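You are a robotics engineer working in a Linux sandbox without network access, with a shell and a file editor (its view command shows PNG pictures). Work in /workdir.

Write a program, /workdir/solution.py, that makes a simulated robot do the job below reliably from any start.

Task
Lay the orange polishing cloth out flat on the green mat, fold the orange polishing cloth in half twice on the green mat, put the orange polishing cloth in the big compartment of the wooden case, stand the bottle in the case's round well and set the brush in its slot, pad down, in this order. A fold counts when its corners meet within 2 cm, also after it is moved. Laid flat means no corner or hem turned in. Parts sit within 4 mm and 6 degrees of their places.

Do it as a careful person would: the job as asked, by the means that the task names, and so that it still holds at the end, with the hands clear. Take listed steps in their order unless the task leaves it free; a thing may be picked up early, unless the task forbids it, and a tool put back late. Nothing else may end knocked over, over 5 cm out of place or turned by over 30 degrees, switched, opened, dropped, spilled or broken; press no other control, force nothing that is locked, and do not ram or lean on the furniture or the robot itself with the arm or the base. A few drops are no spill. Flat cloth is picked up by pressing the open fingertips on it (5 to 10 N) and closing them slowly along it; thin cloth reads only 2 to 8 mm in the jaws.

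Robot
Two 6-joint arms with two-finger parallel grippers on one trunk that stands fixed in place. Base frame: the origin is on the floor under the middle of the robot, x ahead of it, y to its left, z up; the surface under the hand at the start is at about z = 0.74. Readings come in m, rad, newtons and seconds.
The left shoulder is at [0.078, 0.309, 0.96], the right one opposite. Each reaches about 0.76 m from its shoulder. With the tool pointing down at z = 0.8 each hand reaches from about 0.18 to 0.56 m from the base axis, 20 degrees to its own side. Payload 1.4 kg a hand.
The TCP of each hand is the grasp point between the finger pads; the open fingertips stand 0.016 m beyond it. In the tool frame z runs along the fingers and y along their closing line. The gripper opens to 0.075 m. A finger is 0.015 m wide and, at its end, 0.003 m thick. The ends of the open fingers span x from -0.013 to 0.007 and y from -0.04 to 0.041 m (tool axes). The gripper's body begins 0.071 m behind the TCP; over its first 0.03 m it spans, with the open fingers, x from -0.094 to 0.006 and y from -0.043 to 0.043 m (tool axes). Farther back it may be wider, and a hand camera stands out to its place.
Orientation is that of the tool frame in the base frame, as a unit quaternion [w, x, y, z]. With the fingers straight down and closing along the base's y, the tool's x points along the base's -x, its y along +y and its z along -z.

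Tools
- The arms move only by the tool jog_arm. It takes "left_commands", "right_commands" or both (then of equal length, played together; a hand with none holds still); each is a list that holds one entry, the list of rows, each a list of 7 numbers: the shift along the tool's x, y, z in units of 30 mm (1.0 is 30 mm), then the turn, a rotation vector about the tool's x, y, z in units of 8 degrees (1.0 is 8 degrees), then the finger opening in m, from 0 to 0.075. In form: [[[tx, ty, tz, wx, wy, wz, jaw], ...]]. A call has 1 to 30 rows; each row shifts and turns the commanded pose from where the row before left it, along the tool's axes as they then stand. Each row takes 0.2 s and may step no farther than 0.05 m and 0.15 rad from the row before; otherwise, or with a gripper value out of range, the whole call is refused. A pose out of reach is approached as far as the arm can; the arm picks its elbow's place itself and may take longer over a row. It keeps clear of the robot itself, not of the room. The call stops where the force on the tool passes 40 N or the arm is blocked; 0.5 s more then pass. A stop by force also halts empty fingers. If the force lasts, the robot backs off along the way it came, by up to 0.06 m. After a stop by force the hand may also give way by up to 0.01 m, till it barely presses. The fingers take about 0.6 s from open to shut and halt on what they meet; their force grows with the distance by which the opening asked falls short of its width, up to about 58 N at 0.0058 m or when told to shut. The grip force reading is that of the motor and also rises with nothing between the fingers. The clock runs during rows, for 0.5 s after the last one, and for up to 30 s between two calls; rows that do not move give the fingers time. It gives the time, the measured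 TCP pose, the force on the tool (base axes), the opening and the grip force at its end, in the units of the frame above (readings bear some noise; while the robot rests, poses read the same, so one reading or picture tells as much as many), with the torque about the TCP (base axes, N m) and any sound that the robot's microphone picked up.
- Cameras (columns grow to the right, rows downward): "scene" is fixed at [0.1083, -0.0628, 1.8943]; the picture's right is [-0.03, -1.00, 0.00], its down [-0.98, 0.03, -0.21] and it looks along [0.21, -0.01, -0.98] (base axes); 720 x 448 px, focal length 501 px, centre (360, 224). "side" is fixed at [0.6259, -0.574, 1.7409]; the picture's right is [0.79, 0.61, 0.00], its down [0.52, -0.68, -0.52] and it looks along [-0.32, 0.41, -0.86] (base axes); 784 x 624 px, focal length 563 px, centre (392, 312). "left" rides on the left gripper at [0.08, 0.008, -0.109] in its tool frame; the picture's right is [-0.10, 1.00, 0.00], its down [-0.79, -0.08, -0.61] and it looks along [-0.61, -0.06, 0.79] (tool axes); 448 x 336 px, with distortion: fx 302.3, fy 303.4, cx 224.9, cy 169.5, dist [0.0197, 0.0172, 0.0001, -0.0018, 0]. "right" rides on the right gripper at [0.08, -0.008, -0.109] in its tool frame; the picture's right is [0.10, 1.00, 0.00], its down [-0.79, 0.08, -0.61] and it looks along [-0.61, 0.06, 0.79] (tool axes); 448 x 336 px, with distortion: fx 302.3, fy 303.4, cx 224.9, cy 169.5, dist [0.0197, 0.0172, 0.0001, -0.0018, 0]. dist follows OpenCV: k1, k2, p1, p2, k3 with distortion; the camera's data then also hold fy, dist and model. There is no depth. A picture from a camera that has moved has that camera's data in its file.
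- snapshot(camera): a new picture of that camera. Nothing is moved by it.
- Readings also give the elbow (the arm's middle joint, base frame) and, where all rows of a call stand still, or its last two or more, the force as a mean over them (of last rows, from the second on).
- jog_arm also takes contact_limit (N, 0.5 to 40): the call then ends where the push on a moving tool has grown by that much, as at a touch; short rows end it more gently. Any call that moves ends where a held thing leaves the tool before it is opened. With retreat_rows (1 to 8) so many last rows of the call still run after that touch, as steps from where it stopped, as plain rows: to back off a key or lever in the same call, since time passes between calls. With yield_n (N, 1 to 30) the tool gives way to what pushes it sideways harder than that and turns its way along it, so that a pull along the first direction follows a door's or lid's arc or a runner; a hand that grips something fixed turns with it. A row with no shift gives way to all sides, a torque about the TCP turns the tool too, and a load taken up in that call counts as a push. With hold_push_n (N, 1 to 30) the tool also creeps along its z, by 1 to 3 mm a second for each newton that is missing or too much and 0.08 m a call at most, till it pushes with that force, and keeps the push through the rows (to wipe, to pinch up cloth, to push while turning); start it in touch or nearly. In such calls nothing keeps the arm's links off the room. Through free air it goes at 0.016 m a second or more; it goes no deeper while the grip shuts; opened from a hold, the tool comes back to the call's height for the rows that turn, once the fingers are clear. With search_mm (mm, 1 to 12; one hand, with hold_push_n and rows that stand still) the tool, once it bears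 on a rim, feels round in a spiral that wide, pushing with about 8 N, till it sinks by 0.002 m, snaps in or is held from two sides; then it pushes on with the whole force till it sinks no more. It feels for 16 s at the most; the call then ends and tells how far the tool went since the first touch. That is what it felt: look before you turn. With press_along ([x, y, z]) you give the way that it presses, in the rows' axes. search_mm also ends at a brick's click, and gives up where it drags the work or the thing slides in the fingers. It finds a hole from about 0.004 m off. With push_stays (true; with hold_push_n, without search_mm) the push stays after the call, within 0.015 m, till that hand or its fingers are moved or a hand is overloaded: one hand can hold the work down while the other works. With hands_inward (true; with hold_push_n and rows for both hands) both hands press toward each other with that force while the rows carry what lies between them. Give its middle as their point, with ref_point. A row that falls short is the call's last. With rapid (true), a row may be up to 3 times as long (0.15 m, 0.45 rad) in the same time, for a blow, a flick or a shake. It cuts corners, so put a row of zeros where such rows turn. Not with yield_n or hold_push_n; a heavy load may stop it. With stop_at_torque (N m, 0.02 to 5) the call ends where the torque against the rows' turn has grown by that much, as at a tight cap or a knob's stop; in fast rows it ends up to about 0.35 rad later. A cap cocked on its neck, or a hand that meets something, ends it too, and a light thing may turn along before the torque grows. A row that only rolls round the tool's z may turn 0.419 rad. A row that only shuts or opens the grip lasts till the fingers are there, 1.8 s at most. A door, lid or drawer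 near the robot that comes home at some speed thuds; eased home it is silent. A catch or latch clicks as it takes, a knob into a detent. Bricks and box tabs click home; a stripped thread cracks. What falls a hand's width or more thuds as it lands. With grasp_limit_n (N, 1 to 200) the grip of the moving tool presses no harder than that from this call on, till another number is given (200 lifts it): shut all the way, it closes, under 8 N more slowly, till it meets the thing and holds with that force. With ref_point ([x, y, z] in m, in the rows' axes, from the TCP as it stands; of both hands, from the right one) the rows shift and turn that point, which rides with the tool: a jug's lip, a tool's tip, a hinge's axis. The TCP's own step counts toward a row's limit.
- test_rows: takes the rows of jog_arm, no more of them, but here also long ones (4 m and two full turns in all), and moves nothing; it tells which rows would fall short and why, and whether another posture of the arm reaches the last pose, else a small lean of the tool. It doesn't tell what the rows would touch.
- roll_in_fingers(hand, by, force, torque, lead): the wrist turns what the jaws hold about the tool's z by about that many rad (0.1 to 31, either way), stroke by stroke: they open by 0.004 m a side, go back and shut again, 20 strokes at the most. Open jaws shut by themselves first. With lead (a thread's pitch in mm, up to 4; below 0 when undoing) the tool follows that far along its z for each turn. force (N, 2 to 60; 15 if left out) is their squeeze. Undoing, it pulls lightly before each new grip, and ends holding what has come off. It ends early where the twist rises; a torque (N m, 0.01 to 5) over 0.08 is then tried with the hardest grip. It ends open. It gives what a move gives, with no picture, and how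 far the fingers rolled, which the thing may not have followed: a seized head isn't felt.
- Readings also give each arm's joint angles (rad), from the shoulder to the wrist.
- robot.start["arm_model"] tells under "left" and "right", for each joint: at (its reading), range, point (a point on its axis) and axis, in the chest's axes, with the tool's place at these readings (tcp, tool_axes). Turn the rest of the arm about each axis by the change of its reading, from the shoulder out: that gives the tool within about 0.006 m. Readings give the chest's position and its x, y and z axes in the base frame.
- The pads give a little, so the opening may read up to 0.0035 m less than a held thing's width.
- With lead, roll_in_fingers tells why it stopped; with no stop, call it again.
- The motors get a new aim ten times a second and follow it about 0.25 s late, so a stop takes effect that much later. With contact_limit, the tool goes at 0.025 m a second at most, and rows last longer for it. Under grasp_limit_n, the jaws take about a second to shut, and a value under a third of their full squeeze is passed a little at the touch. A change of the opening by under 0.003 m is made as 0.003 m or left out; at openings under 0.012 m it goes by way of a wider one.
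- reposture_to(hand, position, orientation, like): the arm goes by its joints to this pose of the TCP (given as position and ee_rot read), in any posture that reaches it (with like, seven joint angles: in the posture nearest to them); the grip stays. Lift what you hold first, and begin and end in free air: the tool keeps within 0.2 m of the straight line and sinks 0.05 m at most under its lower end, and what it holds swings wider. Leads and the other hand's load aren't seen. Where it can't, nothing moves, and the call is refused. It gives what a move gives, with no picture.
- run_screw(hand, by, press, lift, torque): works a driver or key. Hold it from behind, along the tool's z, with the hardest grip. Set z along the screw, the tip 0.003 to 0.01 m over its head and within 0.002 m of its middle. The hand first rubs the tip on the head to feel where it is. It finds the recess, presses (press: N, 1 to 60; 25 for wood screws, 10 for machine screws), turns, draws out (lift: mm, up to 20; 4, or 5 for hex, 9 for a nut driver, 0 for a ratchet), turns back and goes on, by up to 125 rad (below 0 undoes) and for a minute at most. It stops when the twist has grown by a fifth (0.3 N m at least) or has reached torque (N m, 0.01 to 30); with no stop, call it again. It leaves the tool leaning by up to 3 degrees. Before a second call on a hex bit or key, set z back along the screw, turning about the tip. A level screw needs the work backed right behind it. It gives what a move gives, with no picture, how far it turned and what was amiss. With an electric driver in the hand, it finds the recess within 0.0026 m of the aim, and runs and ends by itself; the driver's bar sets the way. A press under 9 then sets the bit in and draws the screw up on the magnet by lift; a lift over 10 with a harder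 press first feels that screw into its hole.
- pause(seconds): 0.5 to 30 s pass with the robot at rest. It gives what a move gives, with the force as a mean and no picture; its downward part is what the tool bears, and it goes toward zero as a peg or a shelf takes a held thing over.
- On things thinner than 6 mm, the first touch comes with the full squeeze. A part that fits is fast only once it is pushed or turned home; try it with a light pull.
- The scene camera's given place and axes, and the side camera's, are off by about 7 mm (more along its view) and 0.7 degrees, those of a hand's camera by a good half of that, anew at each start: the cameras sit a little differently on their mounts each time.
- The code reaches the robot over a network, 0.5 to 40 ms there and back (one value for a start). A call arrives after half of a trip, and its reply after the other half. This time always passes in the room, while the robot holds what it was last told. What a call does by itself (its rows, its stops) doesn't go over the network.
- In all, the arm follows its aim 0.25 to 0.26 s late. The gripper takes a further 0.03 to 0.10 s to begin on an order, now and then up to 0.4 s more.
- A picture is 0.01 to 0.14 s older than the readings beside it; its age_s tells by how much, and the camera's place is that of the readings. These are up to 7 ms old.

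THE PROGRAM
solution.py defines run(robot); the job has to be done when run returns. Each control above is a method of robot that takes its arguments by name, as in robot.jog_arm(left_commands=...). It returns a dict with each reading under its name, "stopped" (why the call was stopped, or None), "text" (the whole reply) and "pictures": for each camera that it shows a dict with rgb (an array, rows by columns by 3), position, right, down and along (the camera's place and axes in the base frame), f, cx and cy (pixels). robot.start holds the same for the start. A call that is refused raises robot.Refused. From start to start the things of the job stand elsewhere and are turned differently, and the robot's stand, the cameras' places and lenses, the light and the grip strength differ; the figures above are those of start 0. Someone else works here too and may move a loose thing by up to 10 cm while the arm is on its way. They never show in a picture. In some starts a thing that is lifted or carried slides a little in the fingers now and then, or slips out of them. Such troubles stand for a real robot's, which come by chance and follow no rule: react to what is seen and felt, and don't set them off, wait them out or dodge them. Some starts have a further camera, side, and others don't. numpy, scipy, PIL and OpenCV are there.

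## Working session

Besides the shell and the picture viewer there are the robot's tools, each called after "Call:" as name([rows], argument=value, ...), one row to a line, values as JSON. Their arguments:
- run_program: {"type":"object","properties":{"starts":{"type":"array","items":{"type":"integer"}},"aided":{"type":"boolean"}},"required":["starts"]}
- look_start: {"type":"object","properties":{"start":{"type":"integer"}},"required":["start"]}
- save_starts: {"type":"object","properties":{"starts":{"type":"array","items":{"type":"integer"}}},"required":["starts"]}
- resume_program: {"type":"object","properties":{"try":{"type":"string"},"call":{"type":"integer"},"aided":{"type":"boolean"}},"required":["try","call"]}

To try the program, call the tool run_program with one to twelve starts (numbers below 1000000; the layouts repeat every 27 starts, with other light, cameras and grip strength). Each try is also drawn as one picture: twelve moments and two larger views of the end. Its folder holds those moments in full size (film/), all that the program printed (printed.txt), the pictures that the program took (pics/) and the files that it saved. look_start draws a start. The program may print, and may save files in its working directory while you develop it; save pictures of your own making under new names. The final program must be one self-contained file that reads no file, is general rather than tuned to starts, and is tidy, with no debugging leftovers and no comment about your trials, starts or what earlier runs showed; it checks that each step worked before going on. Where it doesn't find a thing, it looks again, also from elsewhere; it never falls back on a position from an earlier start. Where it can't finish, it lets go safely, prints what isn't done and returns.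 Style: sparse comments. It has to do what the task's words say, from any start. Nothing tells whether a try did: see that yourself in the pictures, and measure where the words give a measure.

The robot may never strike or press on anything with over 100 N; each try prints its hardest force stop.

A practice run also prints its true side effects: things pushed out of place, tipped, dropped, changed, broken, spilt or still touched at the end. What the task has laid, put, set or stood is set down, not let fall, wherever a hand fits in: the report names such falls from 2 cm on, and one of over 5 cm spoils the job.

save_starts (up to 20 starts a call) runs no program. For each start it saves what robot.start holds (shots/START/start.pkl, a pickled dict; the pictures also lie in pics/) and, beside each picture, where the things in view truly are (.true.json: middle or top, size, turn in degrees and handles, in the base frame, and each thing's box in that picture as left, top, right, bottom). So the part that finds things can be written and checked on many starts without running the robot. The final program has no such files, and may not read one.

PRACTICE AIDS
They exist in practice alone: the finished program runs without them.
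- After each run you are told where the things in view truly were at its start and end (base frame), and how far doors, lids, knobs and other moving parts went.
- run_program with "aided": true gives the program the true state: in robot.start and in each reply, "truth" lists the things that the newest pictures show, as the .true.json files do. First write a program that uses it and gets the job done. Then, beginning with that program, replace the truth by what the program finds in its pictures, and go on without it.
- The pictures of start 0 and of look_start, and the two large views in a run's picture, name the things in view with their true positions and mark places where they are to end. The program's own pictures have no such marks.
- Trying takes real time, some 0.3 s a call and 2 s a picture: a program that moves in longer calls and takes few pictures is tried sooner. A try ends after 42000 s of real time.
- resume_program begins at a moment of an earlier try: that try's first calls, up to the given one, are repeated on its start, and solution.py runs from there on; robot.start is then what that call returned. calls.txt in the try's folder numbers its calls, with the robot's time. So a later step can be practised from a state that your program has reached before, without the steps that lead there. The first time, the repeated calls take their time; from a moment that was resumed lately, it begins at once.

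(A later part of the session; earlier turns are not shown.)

Call:
run_program(starts=[12,48,34,27,47,43,4,2,35,5], aided=true)

```text
start 12: the program ran to its end; ended at 623 s after 358 calls; force stops 0; side effects: none; picture: runs/189_start12/film.png
truly, at the start (base frame, m): orange polishing cloth middle [0.416, -0.271, 0.757], its own corners [[0.419, -0.165, 0.741], [0.415, -0.247, 0.741], [0.467, -0.361, 0.741], [0.456, -0.253, 0.741]], 25% lying open; green mat top [0.475, -0.005, 0.74], turned -90.0 degrees; big compartment of the wooden case top [0.435, 0.348, 0.75], turned -90.0 degrees; cleaner bottle middle [0.472, 0.583, 0.789], turned -25.0 degrees; record brush middle [0.399, 0.482, 0.76], turned -81.0 degrees; cleaning job tray middle [0.435, 0.36, 0.747], turned -90.0 degrees; wooden case middle [0.435, 0.318, 0.758], turned -90.0 degrees
truly, at the end (base frame, m): orange polishing cloth middle [0.359, -0.003, 0.733], its own corners [[0.286, 0.135, 0.694], [0.274, -0.099, 0.671], [0.457, -0.145, 0.741], [0.485, 0.092, 0.753]], 77% lying open; green mat top [0.475, -0.005, 0.74], turned -90.0 degrees; big compartment of the wooden case top [0.435, 0.348, 0.75], turned -90.0 degrees; cleaner bottle middle [0.472, 0.583, 0.789], turned -25.0 degrees; record brush middle [0.399, 0.482, 0.76], turned -81.0 degrees; cleaning job tray middle [0.435, 0.36, 0.747], turned -90.0 degrees; wooden case middle [0.435, 0.318, 0.758], turned -90.0 degrees; channel one fader middle [0.435, -0.647, 0.789], slid to 0.0 (shut 0.0, open 0.07); channel two fader middle [0.431, -0.678, 0.789], slid to 0.008 (shut 0.0, open 0.07); channel three fader middle [0.416, -0.705, 0.789], slid to 0.004 (shut 0.0, open 0.07); channel four fader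 middle [0.401, -0.731, 0.789], slid to 0.0 (shut 0.0, open 0.07); channel five fader middle [0.397, -0.762, 0.789], slid to 0.008 (shut 0.0, open 0.07); channel six fader middle [0.382, -0.788, 0.789], slid to 0.004 (shut 0.0, open 0.07); effect fader middle [0.367, -0.814, 0.789], slid to 0.0 (shut 0.0, open 0.07)
truly, parts that move: channel one fader slides from 0 (shut) to 70 (open) mm: 0 at the start, 0 to 0 on the way, 0 at the end; channel two fader slides from 0 (shut) to 70 (open) mm: 8 at the start, 8 to 8 on the way, 8 at the end; channel three fader slides from 0 (shut) to 70 (open) mm: 4 at the start, 4 to 4 on the way, 4 at the end; channel four fader slides from 0 (shut) to 70 (open) mm: 0 at the start, 0 to 0 on the way, 0 at the end; channel five fader slides from 0 (shut) to 70 (open) mm: 8 at the start, 8 to 8 on the way, 8 at the end; channel six fader slides from 0 (shut) to 70 (open) mm: 4 at the start, 4 to 4 on the way, 4 at the end; effect fader slides from 0 (shut) to 70 (open) mm: 0 at the start, 0 to 0 on the way, 0 at the end

start 48: the program ran to its end; ended at 620 s after 426 calls; force stops 0; side effects: none; picture: runs/189_start48/film.png
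truly, at the start (base frame, m): orange polishing cloth middle [0.498, -0.327, 0.757], its own corners [[0.483, -0.223, 0.741], [0.485, -0.309, 0.741], [0.556, -0.415, 0.741], [0.536, -0.292, 0.741]], 26% lying open; green mat top [0.575, -0.055, 0.74], turned -90.0 degrees; big compartment of the wooden case top [0.535, 0.298, 0.75], turned -90.0 degrees; cleaner bottle middle [0.585, 0.518, 0.789], turned -89.0 degrees; record brush middle [0.499, 0.432, 0.76], turned -81.0 degrees; cleaning job tray middle [0.535, 0.31, 0.747], turned -90.0 degrees; wooden case middle [0.535, 0.268, 0.758], turned -90.0 degrees
truly, at the end (base frame, m): orange polishing cloth middle [0.446, -0.049, 0.738], its own corners [[0.365, 0.094, 0.737], [0.376, -0.118, 0.655], [0.513, -0.12, 0.741], [0.567, 0.031, 0.743]], 57% lying open; green mat top [0.575, -0.055, 0.74], turned -90.0 degrees; big compartment of the wooden case top [0.535, 0.298, 0.75], turned -90.0 degrees; cleaner bottle middle [0.585, 0.518, 0.789], turned -89.0 degrees; record brush middle [0.499, 0.432, 0.76], turned -81.0 degrees; wooden case middle [0.535, 0.268, 0.758], turned -90.0 degrees; cleaning job tray middle [0.535, 0.31, 0.747], turned -90.0 degrees
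truly, parts that move: channel one fader slides from 0 (shut) to 70 (open) mm: 0 at the start, 0 to 0 on the way, 0 at the end; channel two fader slides from 0 (shut) to 70 (open) mm: 8 at the start, 8 to 8 on the way, 8 at the end; channel three fader slides from 0 (shut) to 70 (open) mm: 4 at the start, 4 to 4 on the way, 4 at the end; channel four fader slides from 0 (shut) to 70 (open) mm: 0 at the start, 0 to 0 on the way, 0 at the end; channel five fader slides from 0 (shut) to 70 (open) mm: 8 at the start, 8 to 8 on the way, 8 at the end; channel six fader slides from 0 (shut) to 70 (open) mm: 4 at the start, 4 to 4 on the way, 4 at the end; effect fader slides from 0 (shut) to 70 (open) mm: 0 at the start, 0 to 0 on the way, 0 at the end; group fader slides from 0 (shut) to 70 (open) mm: 0 at the start, 0 to 0 on the way, 0 at the end

start 34: the program ran to its end; ended at 621 s after 424 calls; force stops 0; side effects: none; picture: runs/189_start34/film.png
truly, at the start (base frame, m): orange polishing cloth middle [0.47, -0.497, 0.753], its own corners [[0.458, -0.385, 0.741], [0.485, -0.473, 0.741], [0.568, -0.554, 0.741], [0.371, -0.53, 0.741]], 36% lying open; green mat top [0.525, -0.155, 0.74], turned -90.0 degrees; big compartment of the wooden case top [0.485, 0.198, 0.75], turned -90.0 degrees; cleaner bottle middle [0.528, 0.438, 0.789], turned 37.0 degrees; record brush middle [0.449, 0.332, 0.76], turned -81.0 degrees; cleaning job tray middle [0.485, 0.21, 0.747], turned -90.0 degrees; wooden case middle [0.485, 0.168, 0.758], turned -90.0 degrees
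truly, at the end (base frame, m): orange polishing cloth middle [0.394, -0.146, 0.739], its own corners [[0.385, -0.233, 0.745], [0.346, -0.022, 0.677], [0.523, -0.048, 0.741], [0.432, -0.243, 0.741]], 66% lying open; green mat top [0.525, -0.155, 0.74], turned -90.0 degrees; big compartment of the wooden case top [0.485, 0.198, 0.75], turned -90.0 degrees; cleaner bottle middle [0.528, 0.438, 0.789], turned 37.0 degrees; record brush middle [0.449, 0.332, 0.76], turned -81.0 degrees; wooden case middle [0.485, 0.168, 0.758], turned -90.0 degrees; cleaning job tray middle [0.485, 0.21, 0.747], turned -90.0 degrees
truly, parts that move: channel one fader slides from 0 (shut) to 70 (open) mm: 0 at the start, 0 to 0 on the way, 0 at the end; channel two fader slides from 0 (shut) to 70 (open) mm: 8 at the start, 8 to 8 on the way, 8 at the end; channel three fader slides from 0 (shut) to 70 (open) mm: 4 at the start, 4 to 4 on the way, 4 at the end; channel four fader slides from 0 (shut) to 70 (open) mm: 0 at the start, 0 to 0 on the way, 0 at the end; channel five fader slides from 0 (shut) to 70 (open) mm: 8 at the start, 8 to 8 on the way, 8 at the end; channel six fader slides from 0 (shut) to 70 (open) mm: 4 at the start, 4 to 4 on the way, 4 at the end; effect fader slides from 0 (shut) to 70 (open) mm: 0 at the start, 0 to 0 on the way, 0 at the end; rack amplifier power switch turns from -13 (shut) to 13 (open) degrees: -13 at the start, -13 to -13 on the way, -13 at the end

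start 27: the program ran to its end; ended at 763 s after 443 calls; force stops 0; side effects: none; picture: runs/189_start27/film.png
truly, at the start (base frame, m): orange polishing cloth middle [0.447, -0.444, 0.756], its own corners [[0.411, -0.342, 0.741], [0.452, -0.416, 0.741], [0.53, -0.51, 0.741], [0.487, -0.414, 0.741]], 26% lying open; green mat top [0.475, -0.155, 0.74], turned -90.0 degrees; big compartment of the wooden case top [0.435, 0.198, 0.75], turned -90.0 degrees; cleaner bottle middle [0.5, 0.435, 0.789], turned -43.0 degrees; record brush middle [0.399, 0.332, 0.76], turned -81.0 degrees; cleaning job tray middle [0.435, 0.21, 0.747], turned -90.0 degrees; wooden case middle [0.435, 0.168, 0.758], turned -90.0 degrees
truly, at the end (base frame, m): orange polishing cloth middle [0.396, -0.078, 0.744], its own corners [[0.293, 0.0, 0.741], [0.344, 0.041, 0.753], [0.371, -0.204, 0.741], [0.38, -0.218, 0.741]], 49% lying open; green mat top [0.475, -0.155, 0.74], turned -90.0 degrees; big compartment of the wooden case top [0.435, 0.198, 0.75], turned -90.0 degrees; cleaner bottle middle [0.5, 0.435, 0.789], turned -43.0 degrees; record brush middle [0.399, 0.332, 0.76], turned -81.0 degrees; wooden case middle [0.435, 0.168, 0.758], turned -90.0 degrees; cleaning job tray middle [0.435, 0.21, 0.747], turned -90.0 degrees; channel one fader middle [0.434, -0.797, 0.789], slid to 0.0 (shut 0.0, open 0.07)
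truly, parts that move: channel one fader slides from 0 (shut) to 70 (open) mm: 0 at the start, 0 to 0 on the way, 0 at the end; channel two fader slides from 0 (shut) to 70 (open) mm: 8 at the start, 8 to 8 on the way, 8 at the end; channel three fader slides from 0 (shut) to 70 (open) mm: 4 at the start, 4 to 4 on the way, 4 at the end; channel four fader slides from 0 (shut) to 70 (open) mm: 0 at the start, 0 to 0 on the way, 0 at the end

start 47: the program ran to its end; ended at 608 s after 369 calls; force stops 0; side effects: none; picture: runs/189_start47/film.png
truly, at the start (base frame, m): orange polishing cloth middle [0.439, -0.395, 0.749], its own corners [[0.407, -0.28, 0.741], [0.433, -0.361, 0.741], [0.535, -0.442, 0.739], [0.401, -0.453, 0.716]], 21% lying open; green mat top [0.425, -0.005, 0.74], turned -90.0 degrees; big compartment of the wooden case top [0.385, 0.348, 0.75], turned -90.0 degrees; cleaner bottle middle [0.468, 0.571, 0.789], turned 158.0 degrees; record brush middle [0.349, 0.482, 0.76], turned -81.0 degrees; cleaning job tray middle [0.385, 0.36, 0.747], turned -90.0 degrees; wooden case middle [0.385, 0.318, 0.758], turned -90.0 degrees
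truly, at the end (base frame, m): orange polishing cloth middle [0.39, 0.35, 0.755], its own corners [[0.449, 0.415, 0.752], [0.447, 0.417, 0.752], [0.443, 0.416, 0.751], [0.439, 0.375, 0.75]], 27% lying open; green mat top [0.425, -0.005, 0.74], turned -90.0 degrees; big compartment of the wooden case top [0.385, 0.348, 0.75], turned -90.0 degrees; cleaner bottle middle [0.468, 0.571, 0.789], turned 158.0 degrees; record brush middle [0.349, 0.482, 0.76], turned -81.0 degrees; wooden case middle [0.385, 0.318, 0.758], turned -90.0 degrees; cleaning job tray middle [0.385, 0.36, 0.747], turned -90.0 degrees; channel one fader middle [0.385, -0.647, 0.789], slid to 0.0 (shut 0.0, open 0.07); channel two fader middle [0.381, -0.678, 0.789], slid to 0.008 (shut 0.0, open 0.07); channel three fader middle [0.366, -0.705, 0.789], slid to 0.004 (shut 0.0, open 0.07); channel four fader middle [0.351, -0.731, 0.789], slid to 0.0 (shut 0.0, open 0.07); channel five fader middle [0.347, -0.762, 0.789], slid to 0.008 (shut 0.0, open 0.07)
truly, parts that move: channel one fader slides from 0 (shut) to 70 (open) mm: 0 at the start, 0 to 0 on the way, 0 at the end; channel two fader slides from 0 (shut) to 70 (open) mm: 8 at the start, 8 to 8 on the way, 8 at the end; channel three fader slides from 0 (shut) to 70 (open) mm: 4 at the start, 4 to 4 on the way, 4 at the end; channel four fader slides from 0 (shut) to 70 (open) mm: 0 at the start, 0 to 0 on the way, 0 at the end; effect fader slides from 0 (shut) to 70 (open) mm: 0 at the start, 0 to 0 on the way, 0 at the end; channel six fader slides from 0 (shut) to 70 (open) mm: 4 at the start, 4 to 4 on the way, 4 at the end; channel five fader slides from 0 (shut) to 70 (open) mm: 8 at the start, 8 to 8 on the way, 8 at the end

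start 43: the program ran to its end; ended at 649 s after 383 calls; force stops 0; side effects: none; picture: runs/189_start43/film.png
truly, at the start (base frame, m): orange polishing cloth middle [0.426, -0.453, 0.755], its own corners [[0.398, -0.351, 0.741], [0.427, -0.417, 0.741], [0.521, -0.516, 0.741], [0.377, -0.472, 0.741]], 26% lying open; green mat top [0.425, -0.105, 0.74], turned -90.0 degrees; big compartment of the wooden case top [0.385, 0.248, 0.75], turned -90.0 degrees; cleaner bottle middle [0.449, 0.489, 0.789], turned -152.0 degrees; record brush middle [0.349, 0.382, 0.76], turned -81.0 degrees; cleaning job tray middle [0.385, 0.26, 0.747], turned -90.0 degrees; wooden case middle [0.385, 0.218, 0.758], turned -90.0 degrees
truly, at the end (base frame, m): orange polishing cloth middle [0.382, 0.246, 0.754], its own corners [[0.43, 0.318, 0.752], [0.444, 0.297, 0.752], [0.439, 0.312, 0.751], [0.422, 0.315, 0.751]], 27% lying open; green mat top [0.425, -0.105, 0.74], turned -90.0 degrees; big compartment of the wooden case top [0.385, 0.248, 0.75], turned -90.0 degrees; cleaner bottle middle [0.449, 0.489, 0.789], turned -152.0 degrees; record brush middle [0.349, 0.382, 0.76], turned -81.0 degrees; wooden case middle [0.385, 0.218, 0.758], turned -90.0 degrees; cleaning job tray middle [0.385, 0.26, 0.747], turned -90.0 degrees; channel one fader middle [0.384, -0.747, 0.789], slid to 0.0 (shut 0.0, open 0.07); channel two fader middle [0.381, -0.778, 0.789], slid to 0.008 (shut 0.0, open 0.07); channel three fader middle [0.366, -0.805, 0.789], slid to 0.004 (shut 0.0, open 0.07)
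truly, parts that move: channel one fader slides from 0 (shut) to 70 (open) mm: 0 at the start, 0 to 0 on the way, 0 at the end; channel two fader slides from 0 (shut) to 70 (open) mm: 8 at the start, 8 to 8 on the way, 8 at the end; channel three fader slides from 0 (shut) to 70 (open) mm: 4 at the start, 4 to 4 on the way, 4 at the end

start 4: the program ran to its end; ended at 626 s after 353 calls; force stops 0; side effects: none; picture: runs/189_start4/film.png
truly, at the start (base frame, m): orange polishing cloth middle [0.378, -0.489, 0.755], its own corners [[0.387, -0.373, 0.741], [0.389, -0.451, 0.741], [0.441, -0.556, 0.741], [0.405, -0.584, 0.741]], 24% lying open; green mat top [0.475, -0.155, 0.74], turned -90.0 degrees; big compartment of the wooden case top [0.435, 0.198, 0.75], turned -90.0 degrees; cleaner bottle middle [0.5, 0.448, 0.789], turned -172.0 degrees; record brush middle [0.399, 0.332, 0.76], turned -81.0 degrees; cleaning job tray middle [0.435, 0.21, 0.747], turned -90.0 degrees; wooden case middle [0.435, 0.168, 0.758], turned -90.0 degrees
truly, at the end (base frame, m): orange polishing cloth middle [0.511, -0.124, 0.747], its own corners [[0.56, 0.002, 0.762], [0.404, -0.034, 0.753], [0.429, -0.265, 0.741], [0.524, -0.194, 0.741]], 62% lying open; green mat top [0.475, -0.155, 0.74], turned -90.0 degrees; big compartment of the wooden case top [0.435, 0.198, 0.75], turned -90.0 degrees; cleaner bottle middle [0.5, 0.448, 0.789], turned -172.0 degrees; record brush middle [0.399, 0.332, 0.76], turned -81.0 degrees; wooden case middle [0.435, 0.168, 0.758], turned -90.0 degrees; cleaning job tray middle [0.435, 0.21, 0.747], turned -90.0 degrees
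truly, parts that move: channel one fader slides from 0 (shut) to 70 (open) mm: 0 at the start, 0 to 0 on the way, 0 at the end; channel two fader slides from 0 (shut) to 70 (open) mm: 8 at the start, 8 to 8 on the way, 8 at the end; channel three fader slides from 0 (shut) to 70 (open) mm: 4 at the start, 4 to 4 on the way, 4 at the end; channel four fader slides from 0 (shut) to 70 (open) mm: 0 at the start, 0 to 0 on the way, 0 at the end; channel five fader slides from 0 (shut) to 70 (open) mm: 8 at the start, 8 to 8 on the way, 8 at the end; channel six fader slides from 0 (shut) to 70 (open) mm: 4 at the start, 4 to 4 on the way, 4 at the end; effect fader slides from 0 (shut) to 70 (open) mm: 0 at the start, 0 to 0 on the way, 0 at the end; rack amplifier master knob turns from -135 (shut) to 135 (open) degrees: 60 at the start, 60 to 60 on the way, 60 at the end

start 2: the program ran to its end; ended at 621 s after 353 calls; force stops 0; side effects: care cloth is still touched; picture: runs/189_start2/film.png
truly, at the start (base frame, m): orange polishing cloth middle [0.508, -0.236, 0.757], its own corners [[0.471, -0.146, 0.741], [0.516, -0.216, 0.741], [0.597, -0.288, 0.741], [0.5, -0.174, 0.776]], 23% lying open; green mat top [0.525, -0.005, 0.74], turned -90.0 degrees; big compartment of the wooden case top [0.485, 0.348, 0.75], turned -90.0 degrees; cleaner bottle middle [0.54, 0.547, 0.789], turned 124.0 degrees; record brush middle [0.449, 0.482, 0.76], turned -81.0 degrees; cleaning job tray middle [0.485, 0.36, 0.747], turned -90.0 degrees; wooden case middle [0.485, 0.318, 0.758], turned -90.0 degrees
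truly, at the end (base frame, m): orange polishing cloth middle [0.52, -0.002, 0.742], its own corners [[0.647, -0.118, 0.741], [0.402, -0.137, 0.741], [0.387, 0.112, 0.74], [0.615, 0.106, 0.741]], 94% lying open; green mat top [0.525, -0.005, 0.74], turned -90.0 degrees; big compartment of the wooden case top [0.485, 0.348, 0.75], turned -90.0 degrees; cleaner bottle middle [0.54, 0.547, 0.789], turned 124.0 degrees; record brush middle [0.449, 0.482, 0.76], turned -81.0 degrees; wooden case middle [0.485, 0.318, 0.758], turned -90.0 degrees; cleaning job tray middle [0.485, 0.36, 0.747], turned -90.0 degrees
truly, parts that move: channel one fader slides from 0 (shut) to 70 (open) mm: 0 at the start, 0 to 0 on the way, 0 at the end; channel two fader slides from 0 (shut) to 70 (open) mm: 8 at the start, 8 to 8 on the way, 8 at the end; channel three fader slides from 0 (shut) to 70 (open) mm: 4 at the start, 4 to 4 on the way, 4 at the end; channel four fader slides from 0 (shut) to 70 (open) mm: 0 at the start, 0 to 0 on the way, 0 at the end; channel five fader slides from 0 (shut) to 70 (open) mm: 8 at the start, 8 to 8 on the way, 8 at the end; channel six fader slides from 0 (shut) to 70 (open) mm: 4 at the start, 4 to 4 on the way, 4 at the end

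start 35: the program ran to its end; ended at 620 s after 358 calls; force stops 0; side effects: none; picture: runs/189_start35/film.png
truly, at the start (base frame, m): orange polishing cloth middle [0.462, -0.385, 0.754], its own corners [[0.44, -0.281, 0.741], [0.469, -0.356, 0.741], [0.56, -0.476, 0.741], [0.374, -0.395, 0.741]], 35% lying open; green mat top [0.425, -0.055, 0.74], turned -90.0 degrees; big compartment of the wooden case top [0.385, 0.298, 0.75], turned -90.0 degrees; cleaner bottle middle [0.453, 0.543, 0.789], turned -13.0 degrees; record brush middle [0.349, 0.432, 0.76], turned -81.0 degrees; cleaning job tray middle [0.385, 0.31, 0.747], turned -90.0 degrees; wooden case middle [0.385, 0.268, 0.758], turned -90.0 degrees
truly, at the end (base frame, m): orange polishing cloth middle [0.312, -0.029, 0.737], its own corners [[0.194, 0.076, 0.694], [0.225, -0.119, 0.681], [0.42, -0.162, 0.745], [0.41, 0.066, 0.765]], 72% lying open; green mat top [0.425, -0.055, 0.74], turned -90.0 degrees; big compartment of the wooden case top [0.385, 0.298, 0.75], turned -90.0 degrees; cleaner bottle middle [0.453, 0.543, 0.789], turned -13.0 degrees; record brush middle [0.349, 0.432, 0.76], turned -81.0 degrees; wooden case middle [0.385, 0.268, 0.758], turned -90.0 degrees; cleaning job tray middle [0.385, 0.31, 0.747], turned -90.0 degrees
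truly, parts that move: channel one fader slides from 0 (shut) to 70 (open) mm: 0 at the start, 0 to 0 on the way, 0 at the end; channel two fader slides from 0 (shut) to 70 (open) mm: 8 at the start, 8 to 8 on the way, 8 at the end; channel three fader slides from 0 (shut) to 70 (open) mm: 4 at the start, 4 to 4 on the way, 4 at the end; channel four fader slides from 0 (shut) to 70 (open) mm: 0 at the start, 0 to 0 on the way, 0 at the end; channel five fader slides from 0 (shut) to 70 (open) mm: 8 at the start, 8 to 8 on the way, 8 at the end; channel six fader slides from 0 (shut) to 70 (open) mm: 4 at the start, 4 to 4 on the way, 4 at the end; mixer effect knob turns from -135 (shut) to 135 (open) degrees: 10 at the start, 10 to 10 on the way, 10 at the end; effect fader slides from 0 (shut) to 70 (open) mm: 0 at the start, 0 to 0 on the way, 0 at the end

start 5: the program ran to its end; ended at 625 s after 358 calls; force stops 0; side effects: none; picture: runs/189_start5/film.png
truly, at the start (base frame, m): orange polishing cloth middle [0.467, -0.252, 0.757], its own corners [[0.46, -0.149, 0.741], [0.478, -0.227, 0.741], [0.525, -0.346, 0.741], [0.504, -0.221, 0.75]], 23% lying open; green mat top [0.475, 0.045, 0.74], turned -90.0 degrees; big compartment of the wooden case top [0.435, 0.398, 0.75], turned -90.0 degrees; cleaner bottle middle [0.495, 0.646, 0.789], turned -20.0 degrees; record brush middle [0.399, 0.532, 0.76], turned -81.0 degrees; cleaning job tray middle [0.435, 0.41, 0.747], turned -90.0 degrees; wooden case middle [0.435, 0.368, 0.758], turned -90.0 degrees
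truly, at the end (base frame, m): orange polishing cloth middle [0.37, 0.012, 0.739], its own corners [[0.262, -0.1, 0.703], [0.476, -0.1, 0.755], [0.49, 0.133, 0.744], [0.268, 0.136, 0.736]], 81% lying open; green mat top [0.475, 0.045, 0.74], turned -90.0 degrees; big compartment of the wooden case top [0.435, 0.398, 0.75], turned -90.0 degrees; cleaner bottle middle [0.495, 0.646, 0.789], turned -20.0 degrees; record brush middle [0.399, 0.532, 0.76], turned -81.0 degrees; wooden case middle [0.435, 0.368, 0.758], turned -90.0 degrees; cleaning job tray middle [0.435, 0.41, 0.747], turned -90.0 degrees
truly, parts that move: channel one fader slides from 0 (shut) to 70 (open) mm: 0 at the start, 0 to 0 on the way, 0 at the end; channel two fader slides from 0 (shut) to 70 (open) mm: 8 at the start, 8 to 8 on the way, 8 at the end; channel three fader slides from 0 (shut) to 70 (open) mm: 4 at the start, 4 to 4 on the way, 4 at the end; channel four fader slides from 0 (shut) to 70 (open) mm: 0 at the start, 0 to 0 on the way, 0 at the end; channel five fader slides from 0 (shut) to 70 (open) mm: 8 at the start, 8 to 8 on the way, 8 at the end; channel six fader slides from 0 (shut) to 70 (open) mm: 4 at the start, 4 to 4 on the way, 4 at the end; effect fader slides from 0 (shut) to 70 (open) mm: 0 at the start, 0 to 0 on the way, 0 at the end; group fader slides from 0 (shut) to 70 (open) mm: 0 at the start, 0 to 0 on the way, 0 at the end
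```

```bash
cd /workdir; for d in runs/189_*; do echo == $d; sed -n '/\] flat/,$p' $d/log.txt | grep -v "unmoved\|pinched\|hang\|down2\|^   spread\|pack \[" | sed 's/open.*//; s/, /,/g; s/tilt 0.45//; s/true//' | cut -c1-110 | awk '/ruck/{printf "%s ",$0;next} /shut2/{printf "%s\n",$0;next} {print}' | sed 's/  */ /g'; done
```

```text
== runs/189_start12
== runs/189_start2
== runs/189_start27
[289 494s] flat 
 [299] tent l [108,104] [94,-100] [-35,-48] w 15
 [300] tent r [105,105] [106,-99] [-50,-51] w 19
 ! 305 left hand out of reach,approached as far as the arm can: row 7 (row 7: the arm can't take that pose f
[312 531s] fold_once [67,6,70] 
 setback the cloth has been moved
 ruck [-10,-11,8,8] off [[-15,17],[-3,-2]] [329] shut2 g60 [[-23,-31,18,21],[14,13,22,17]] w 25
 [331] tent r [96,93] [93,85,-100,-105] [-41,-24,-40,-38] w 25
 ruck [-12,-14,7,7] off [[-17,7],[-2,-5]] [351] shut2 g48 [[-35,-34,20,20],[1,0,11,9]] w 25
 [353] tent r [91,93] [86,79,-96,-100] [-57,-38,-52,-53] w 25
 [371] shut2 g74 [[-6,-21,26,24],[-5,-10,6,7]] w 25
 [373] tent r [117,93] [106,102,-93,-94] [-49,-70,-56,-57] w 25
 ruck [-14,-14,12,11] off [[-16,-5],[-1,-9]] [393] shut2 g60 [[-16,-22,27,22],[2,-3,7,4]] w 81
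 setback fold_twice the pinch did not take both layers by their middle
[403 694s] fold_twice [75,10,71] 
 ruck [-12,-14,12,11] off [[-17,-6],[3,-11]] [413] shut2 g60 [[-18,-64,29,22],[-3,-19,-2,-1]] w 28
 [415] tent r [119,93] [109,54,-89,-93] [-46,-87,-59,-59] w 28
 setback fold_twice the pinch did not take both layers by their middle
[425 736s] fold_twice [71,13,72] 
 [434] wedged 0.60 w15 260/261 [[-54,-36,-13],[-6,-260,-13],[-12,-244,-13]] b [-130,196,14]
 setback pack the left hand did not get under all layers
 bay 261/262 33 [164,117] [144,270]
[443 763s] PACKED False 261/262 
== runs/189_start34
== runs/189_start35
== runs/189_start4
== runs/189_start43
[206 333s] flat 
 [216] tent l [107,108] [108,-104] [-51,-48] w 18
 [217] tent r [110,105] [105,-104] [-53,-52] w 18
[227 369s] fold_once [68,4,67] 
 ruck [-9,-10,5,4] off [[-1,-5],[0,-5]] [237] shut2 g60 [[-14,-19,31,30],[14,14,5,4]] w 25
 [239] tent r [96,88] [107,97,-90,-94] [-47,-49,-58,-58] w 25
 ruck [-10,-10,7,7] off [[-3,-6],[0,-6]] ! stopped 257 row 3 (right hand): the held thing left the tool; the commanded pose is now the ['pinch','bea
 [260] shut2 g48 [[-16,-27,23,13],[1,-1,-1,2]] w 25
 [262] tent r [100,102] [112,92,-102,-106] [-55,-59,-65,-61] w 25
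 [281] shut2 g74 [[-20,-25,30,27],[5,6,6,5]] w 25
 [283] tent r [99,91] [106,96,-85,-92] [-50,-49,-60,-60] w 25
 ruck [-2,-7,10,10] off [[-4,0],[0,-9]] [303] shut2 g74 [[-23,-35,31,29],[4,5,3,2]] w 94
 ruck [-8,-11,9,10] off [[-4,-1],[0,-9]] [323] shut2 g60 [[-20,-30,31,28],[-1,-3,4,3]] w 25
 [325] tent r [102,90] [100,88,-86,-92] [-59,-63,-62,-61] w 25
 setback fold_twice the pinch did not take both layers by their middle
[335 564s] fold_twice [68,4,68] 
 ruck [-5,-8,10,9] off [[-6,0],[1,-9]] [345] shut2 g60 [[-14,-26,29,26],[1,3,1,2]] w 25
 [347] tent r [103,92] [107,94,-87,-93] [-52,-55,-63,-62] w 25
 [355] free2 17/17 [[10,-8,-1],[15,-8,-4],[15,-4,-3]] b [-50,-25,5]
[360 612s] fold_twice [94,123,6] 
 [369] wedged 0.20 w22 17/18 [[16,-8,-5],[13,-9,-7],[13,-5,-6]] b [-52,-22,8]
 [374] bay 28/28 [[15,5,0],[-6,-7,0],[-3,-17,0]] b [14,416,11]
[381 647s] pack None 
 bay 28/28 8 [146,142] [76,72]
[383 649s] PACKED True 28/28 
== runs/189_start47
[192 298s] flat 
 [202] tent l [106,105] [104,-93] [-50,-38] w 18
 [203] tent r [107,105] [102,-104] [-55,-52] w 18
[213 339s] fold_once [66,7,69] 
 [221] shut2 g74 [[-7,-27,35,34],[4,-1,0,-1]] w 21
 [223] tent r [112,89] [117,79,-88,-88] [-47,-48,-58,-57] w 21
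 ruck [-11,-11,10,10] off [[-5,-30],[9,-18]] [243] shut2 g74 [[-26,-37,32,22],[0,4,20,24]] w 24
 [245] tent r [103,84] [108,67,-89,-98] [-44,-45,-41,-36] w 24
 ruck [-10,-10,11,11] off [[1,-36],[10,-23]] [265] shut2 g60 [[-25,-33,29,18],[1,5,-5,-5]] w 24
 [267] tent r [102,103] [107,63,-93,-104] [-48,-50,-62,-58] w 24
 ruck [-12,-11,12,11] off [[-1,-27],[9,-15]] [287] shut2 g48 [[-21,-23,30,14],[3,8,-12,-2]] w 28
 [289] tent r [105,106] [111,83,-99,-100] [-46,-48,-66,-65] w 28
 ruck [-12,-12,12,12] off [[4,-18],[5,-8]] [309] shut2 g60 [[-24,-27,33,27],[4,6,-1,-1]] w 24
 [311] tent r [101,88] [103,81,-87,-89] [-51,-48,-59,-55] w 24
 setback fold_twice the pinch did not take both layers by their middle
[321 526s] fold_twice [66,11,73] 
 ruck [-13,-13,12,11] off [[5,-20],[7,-12]] [331] shut2 g60 [[-36,-38,36,27],[5,9,-6,-5]] w 24
 [333] tent r [89,91] [92,69,-87,-90] [-55,-49,-63,-58] w 24
 [341] free2 26/29 [[26,4,13],[12,-2,-2],[2,4,-1]] b [-29,-112,3]
[346 573s] fold_twice [92,63,6] 
 [355] wedged 0.15 w23 33/35 [[33,1,13],[10,-3,-2],[0,3,-1]] b [-29,-109,3]
 [360] bay 42/42 [[41,-4,-1],[2,6,1],[0,4,1]] b [18,421,11]
[367 606s] pack None 
 bay 43/43 9 [127,144] [68,72]
[369 608s] PACKED True 43/43 
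== runs/189_start48
== runs/189_start5
```

```bash
cd /workdir && for f in a_core b_hands c_see d_spread; do diff src_bak_166/$f.py src/$f.py | head -20; done; python3 tools/story.py '189_*' | sed 's/ once@.*//' | cut -c1-420
```

```text
189_start2 a.24@53 t25 ly176 !stopped 106 row 24 (left hand): the arm was blocked (hand on something outside); the comman ['drag_corners','stroke','send'] [1.2,-0.8,-0.2] [0.9,1.0,0.0] [0.3224,0.1332,0.7438] [0.5836,-0.1066,0.758] {a move was cut short} a.68@115 rl ly187 a.60@139 rl t23 ly205 a.43@209 t27 ly163 a.58@270 t22 notool t23 ly178 a.98@348 FLIP EXC <run_path>.Failed: dev limit [('main', 2181), ('spread', 13
189_start4 a.26@53 t21 t25 notool t25 !stopped 147 row 3 (right h !stopped 164 row 3 (right h a.39@174 t29 t31 notool t30 ly46 a.29@296 t19 ly164 a.62@349 rl EXC <run_path>.Failed: dev limit [('main', 2181), ('spread', 1328), ('relay', 1286), ('take', 1088), ('pinch', 802), ('bear', 796), ('send', 528)]
189_start5 a.24@53 t22 ly129 a.56@106 t26 t21 t24 !173 left hand out of reach !174 left hand out of reach !175 left hand out of reach !176 left hand out of reach !177 left hand out of reach !178 left hand out of reach !179 left hand out of reach t24 a.35@208 t27 ly159 a.52@261 t26 ly62 a.24@314 t22 ly200 EXC <run_path>.Failed: dev limit [('main', 2181), ('spread', 1307), ('open_out', 1245), ('lay_flat', 1171), ('rele
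189_start12 a.25@53 t22 ly141 a.41@107 t25 ly56 a.30@176 t18 t24 ly165 a.58@257 t28 !stopped 278 row 3 (left ha ly228 a.56@312 t23 ly185 EXC <run_path>.Failed: dev limit [('main', 2181), ('spread', 1309), ('put_down', 1114), ('release', 1102), ('let_go', 832), ('unclasp', 821), ('grip', 573), ('send', 528)]
189_start27 a.26@53 t27 ly178 a.72@110 rl !stopped 116 row 3 (right h ly178 a.81@142 rl ly169 a.79@171 t25 ly166 a.97@228 rl ly159 a.67@253 rl ly190 a1.05@282 m4 m4 !305 left hand out of reach
189_start34 a.38@53 t25 ly166 !113 left hand out of reach !113 right hand out of reac !114 left hand out of reach !114 right hand out of reac !stopped 114 row 1 (left hand): the arm was blocked (hand on the other arm); the commanded p ['stroke','move','send'] [0.6,0.4,1.0] [-0.6,-1.1,0.5] [0.4925,-0.0606,0.8213] [0.4628,-0.2135,0.8109] {a move was cut short} !123 left hand out of reach !124 left hand out of reach {a 
189_start35 a.36@53 t26 notool t26 !113 right hand out of reac ly156 a.40@129 t20 notool t22 ly82 a.40@211 t18 t25 !271 right hand out of reac ly194 a.65@286 rl !stopped 292 row 3 (right h ly150 a.34@314 t26 !353 left hand out of reach ly190 EXC <run_path>.Failed: dev limit [('main', 2181), ('spread', 1307), ('open_out', 1245), ('lay_flat', 1171), ('release', 1102), ('let_go', 833), ('back_off', 828), ('swing', 570),
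189_start43 a.35@53 t25 ly194 a.98@110 rl ly194 a1.02@139 m9 m8 m8 FLIP a.84@170 rl ly192 a1.05@199 m4 m4
189_start47 a.22@53 t23 ly179 a1.01@111 m10 m8 m8 FLIP a.91@142 m18 m25 m19 rl ly186 a1.04@185 m4 m4
189_start48 a.25@53 t26 ly171 !105 left hand out of reach !106 left hand out of reach {a move was cut short} !115 left hand out of reach !116 left hand out of reach {a move was cut short} !125 left hand out of reach !126 left hand out of reach {a move was cut short} !135 left hand out of reach !136 left hand out of reach {a move was cut short} !145 left hand out of reach !146 left hand out of reach {a move was cut sh
```

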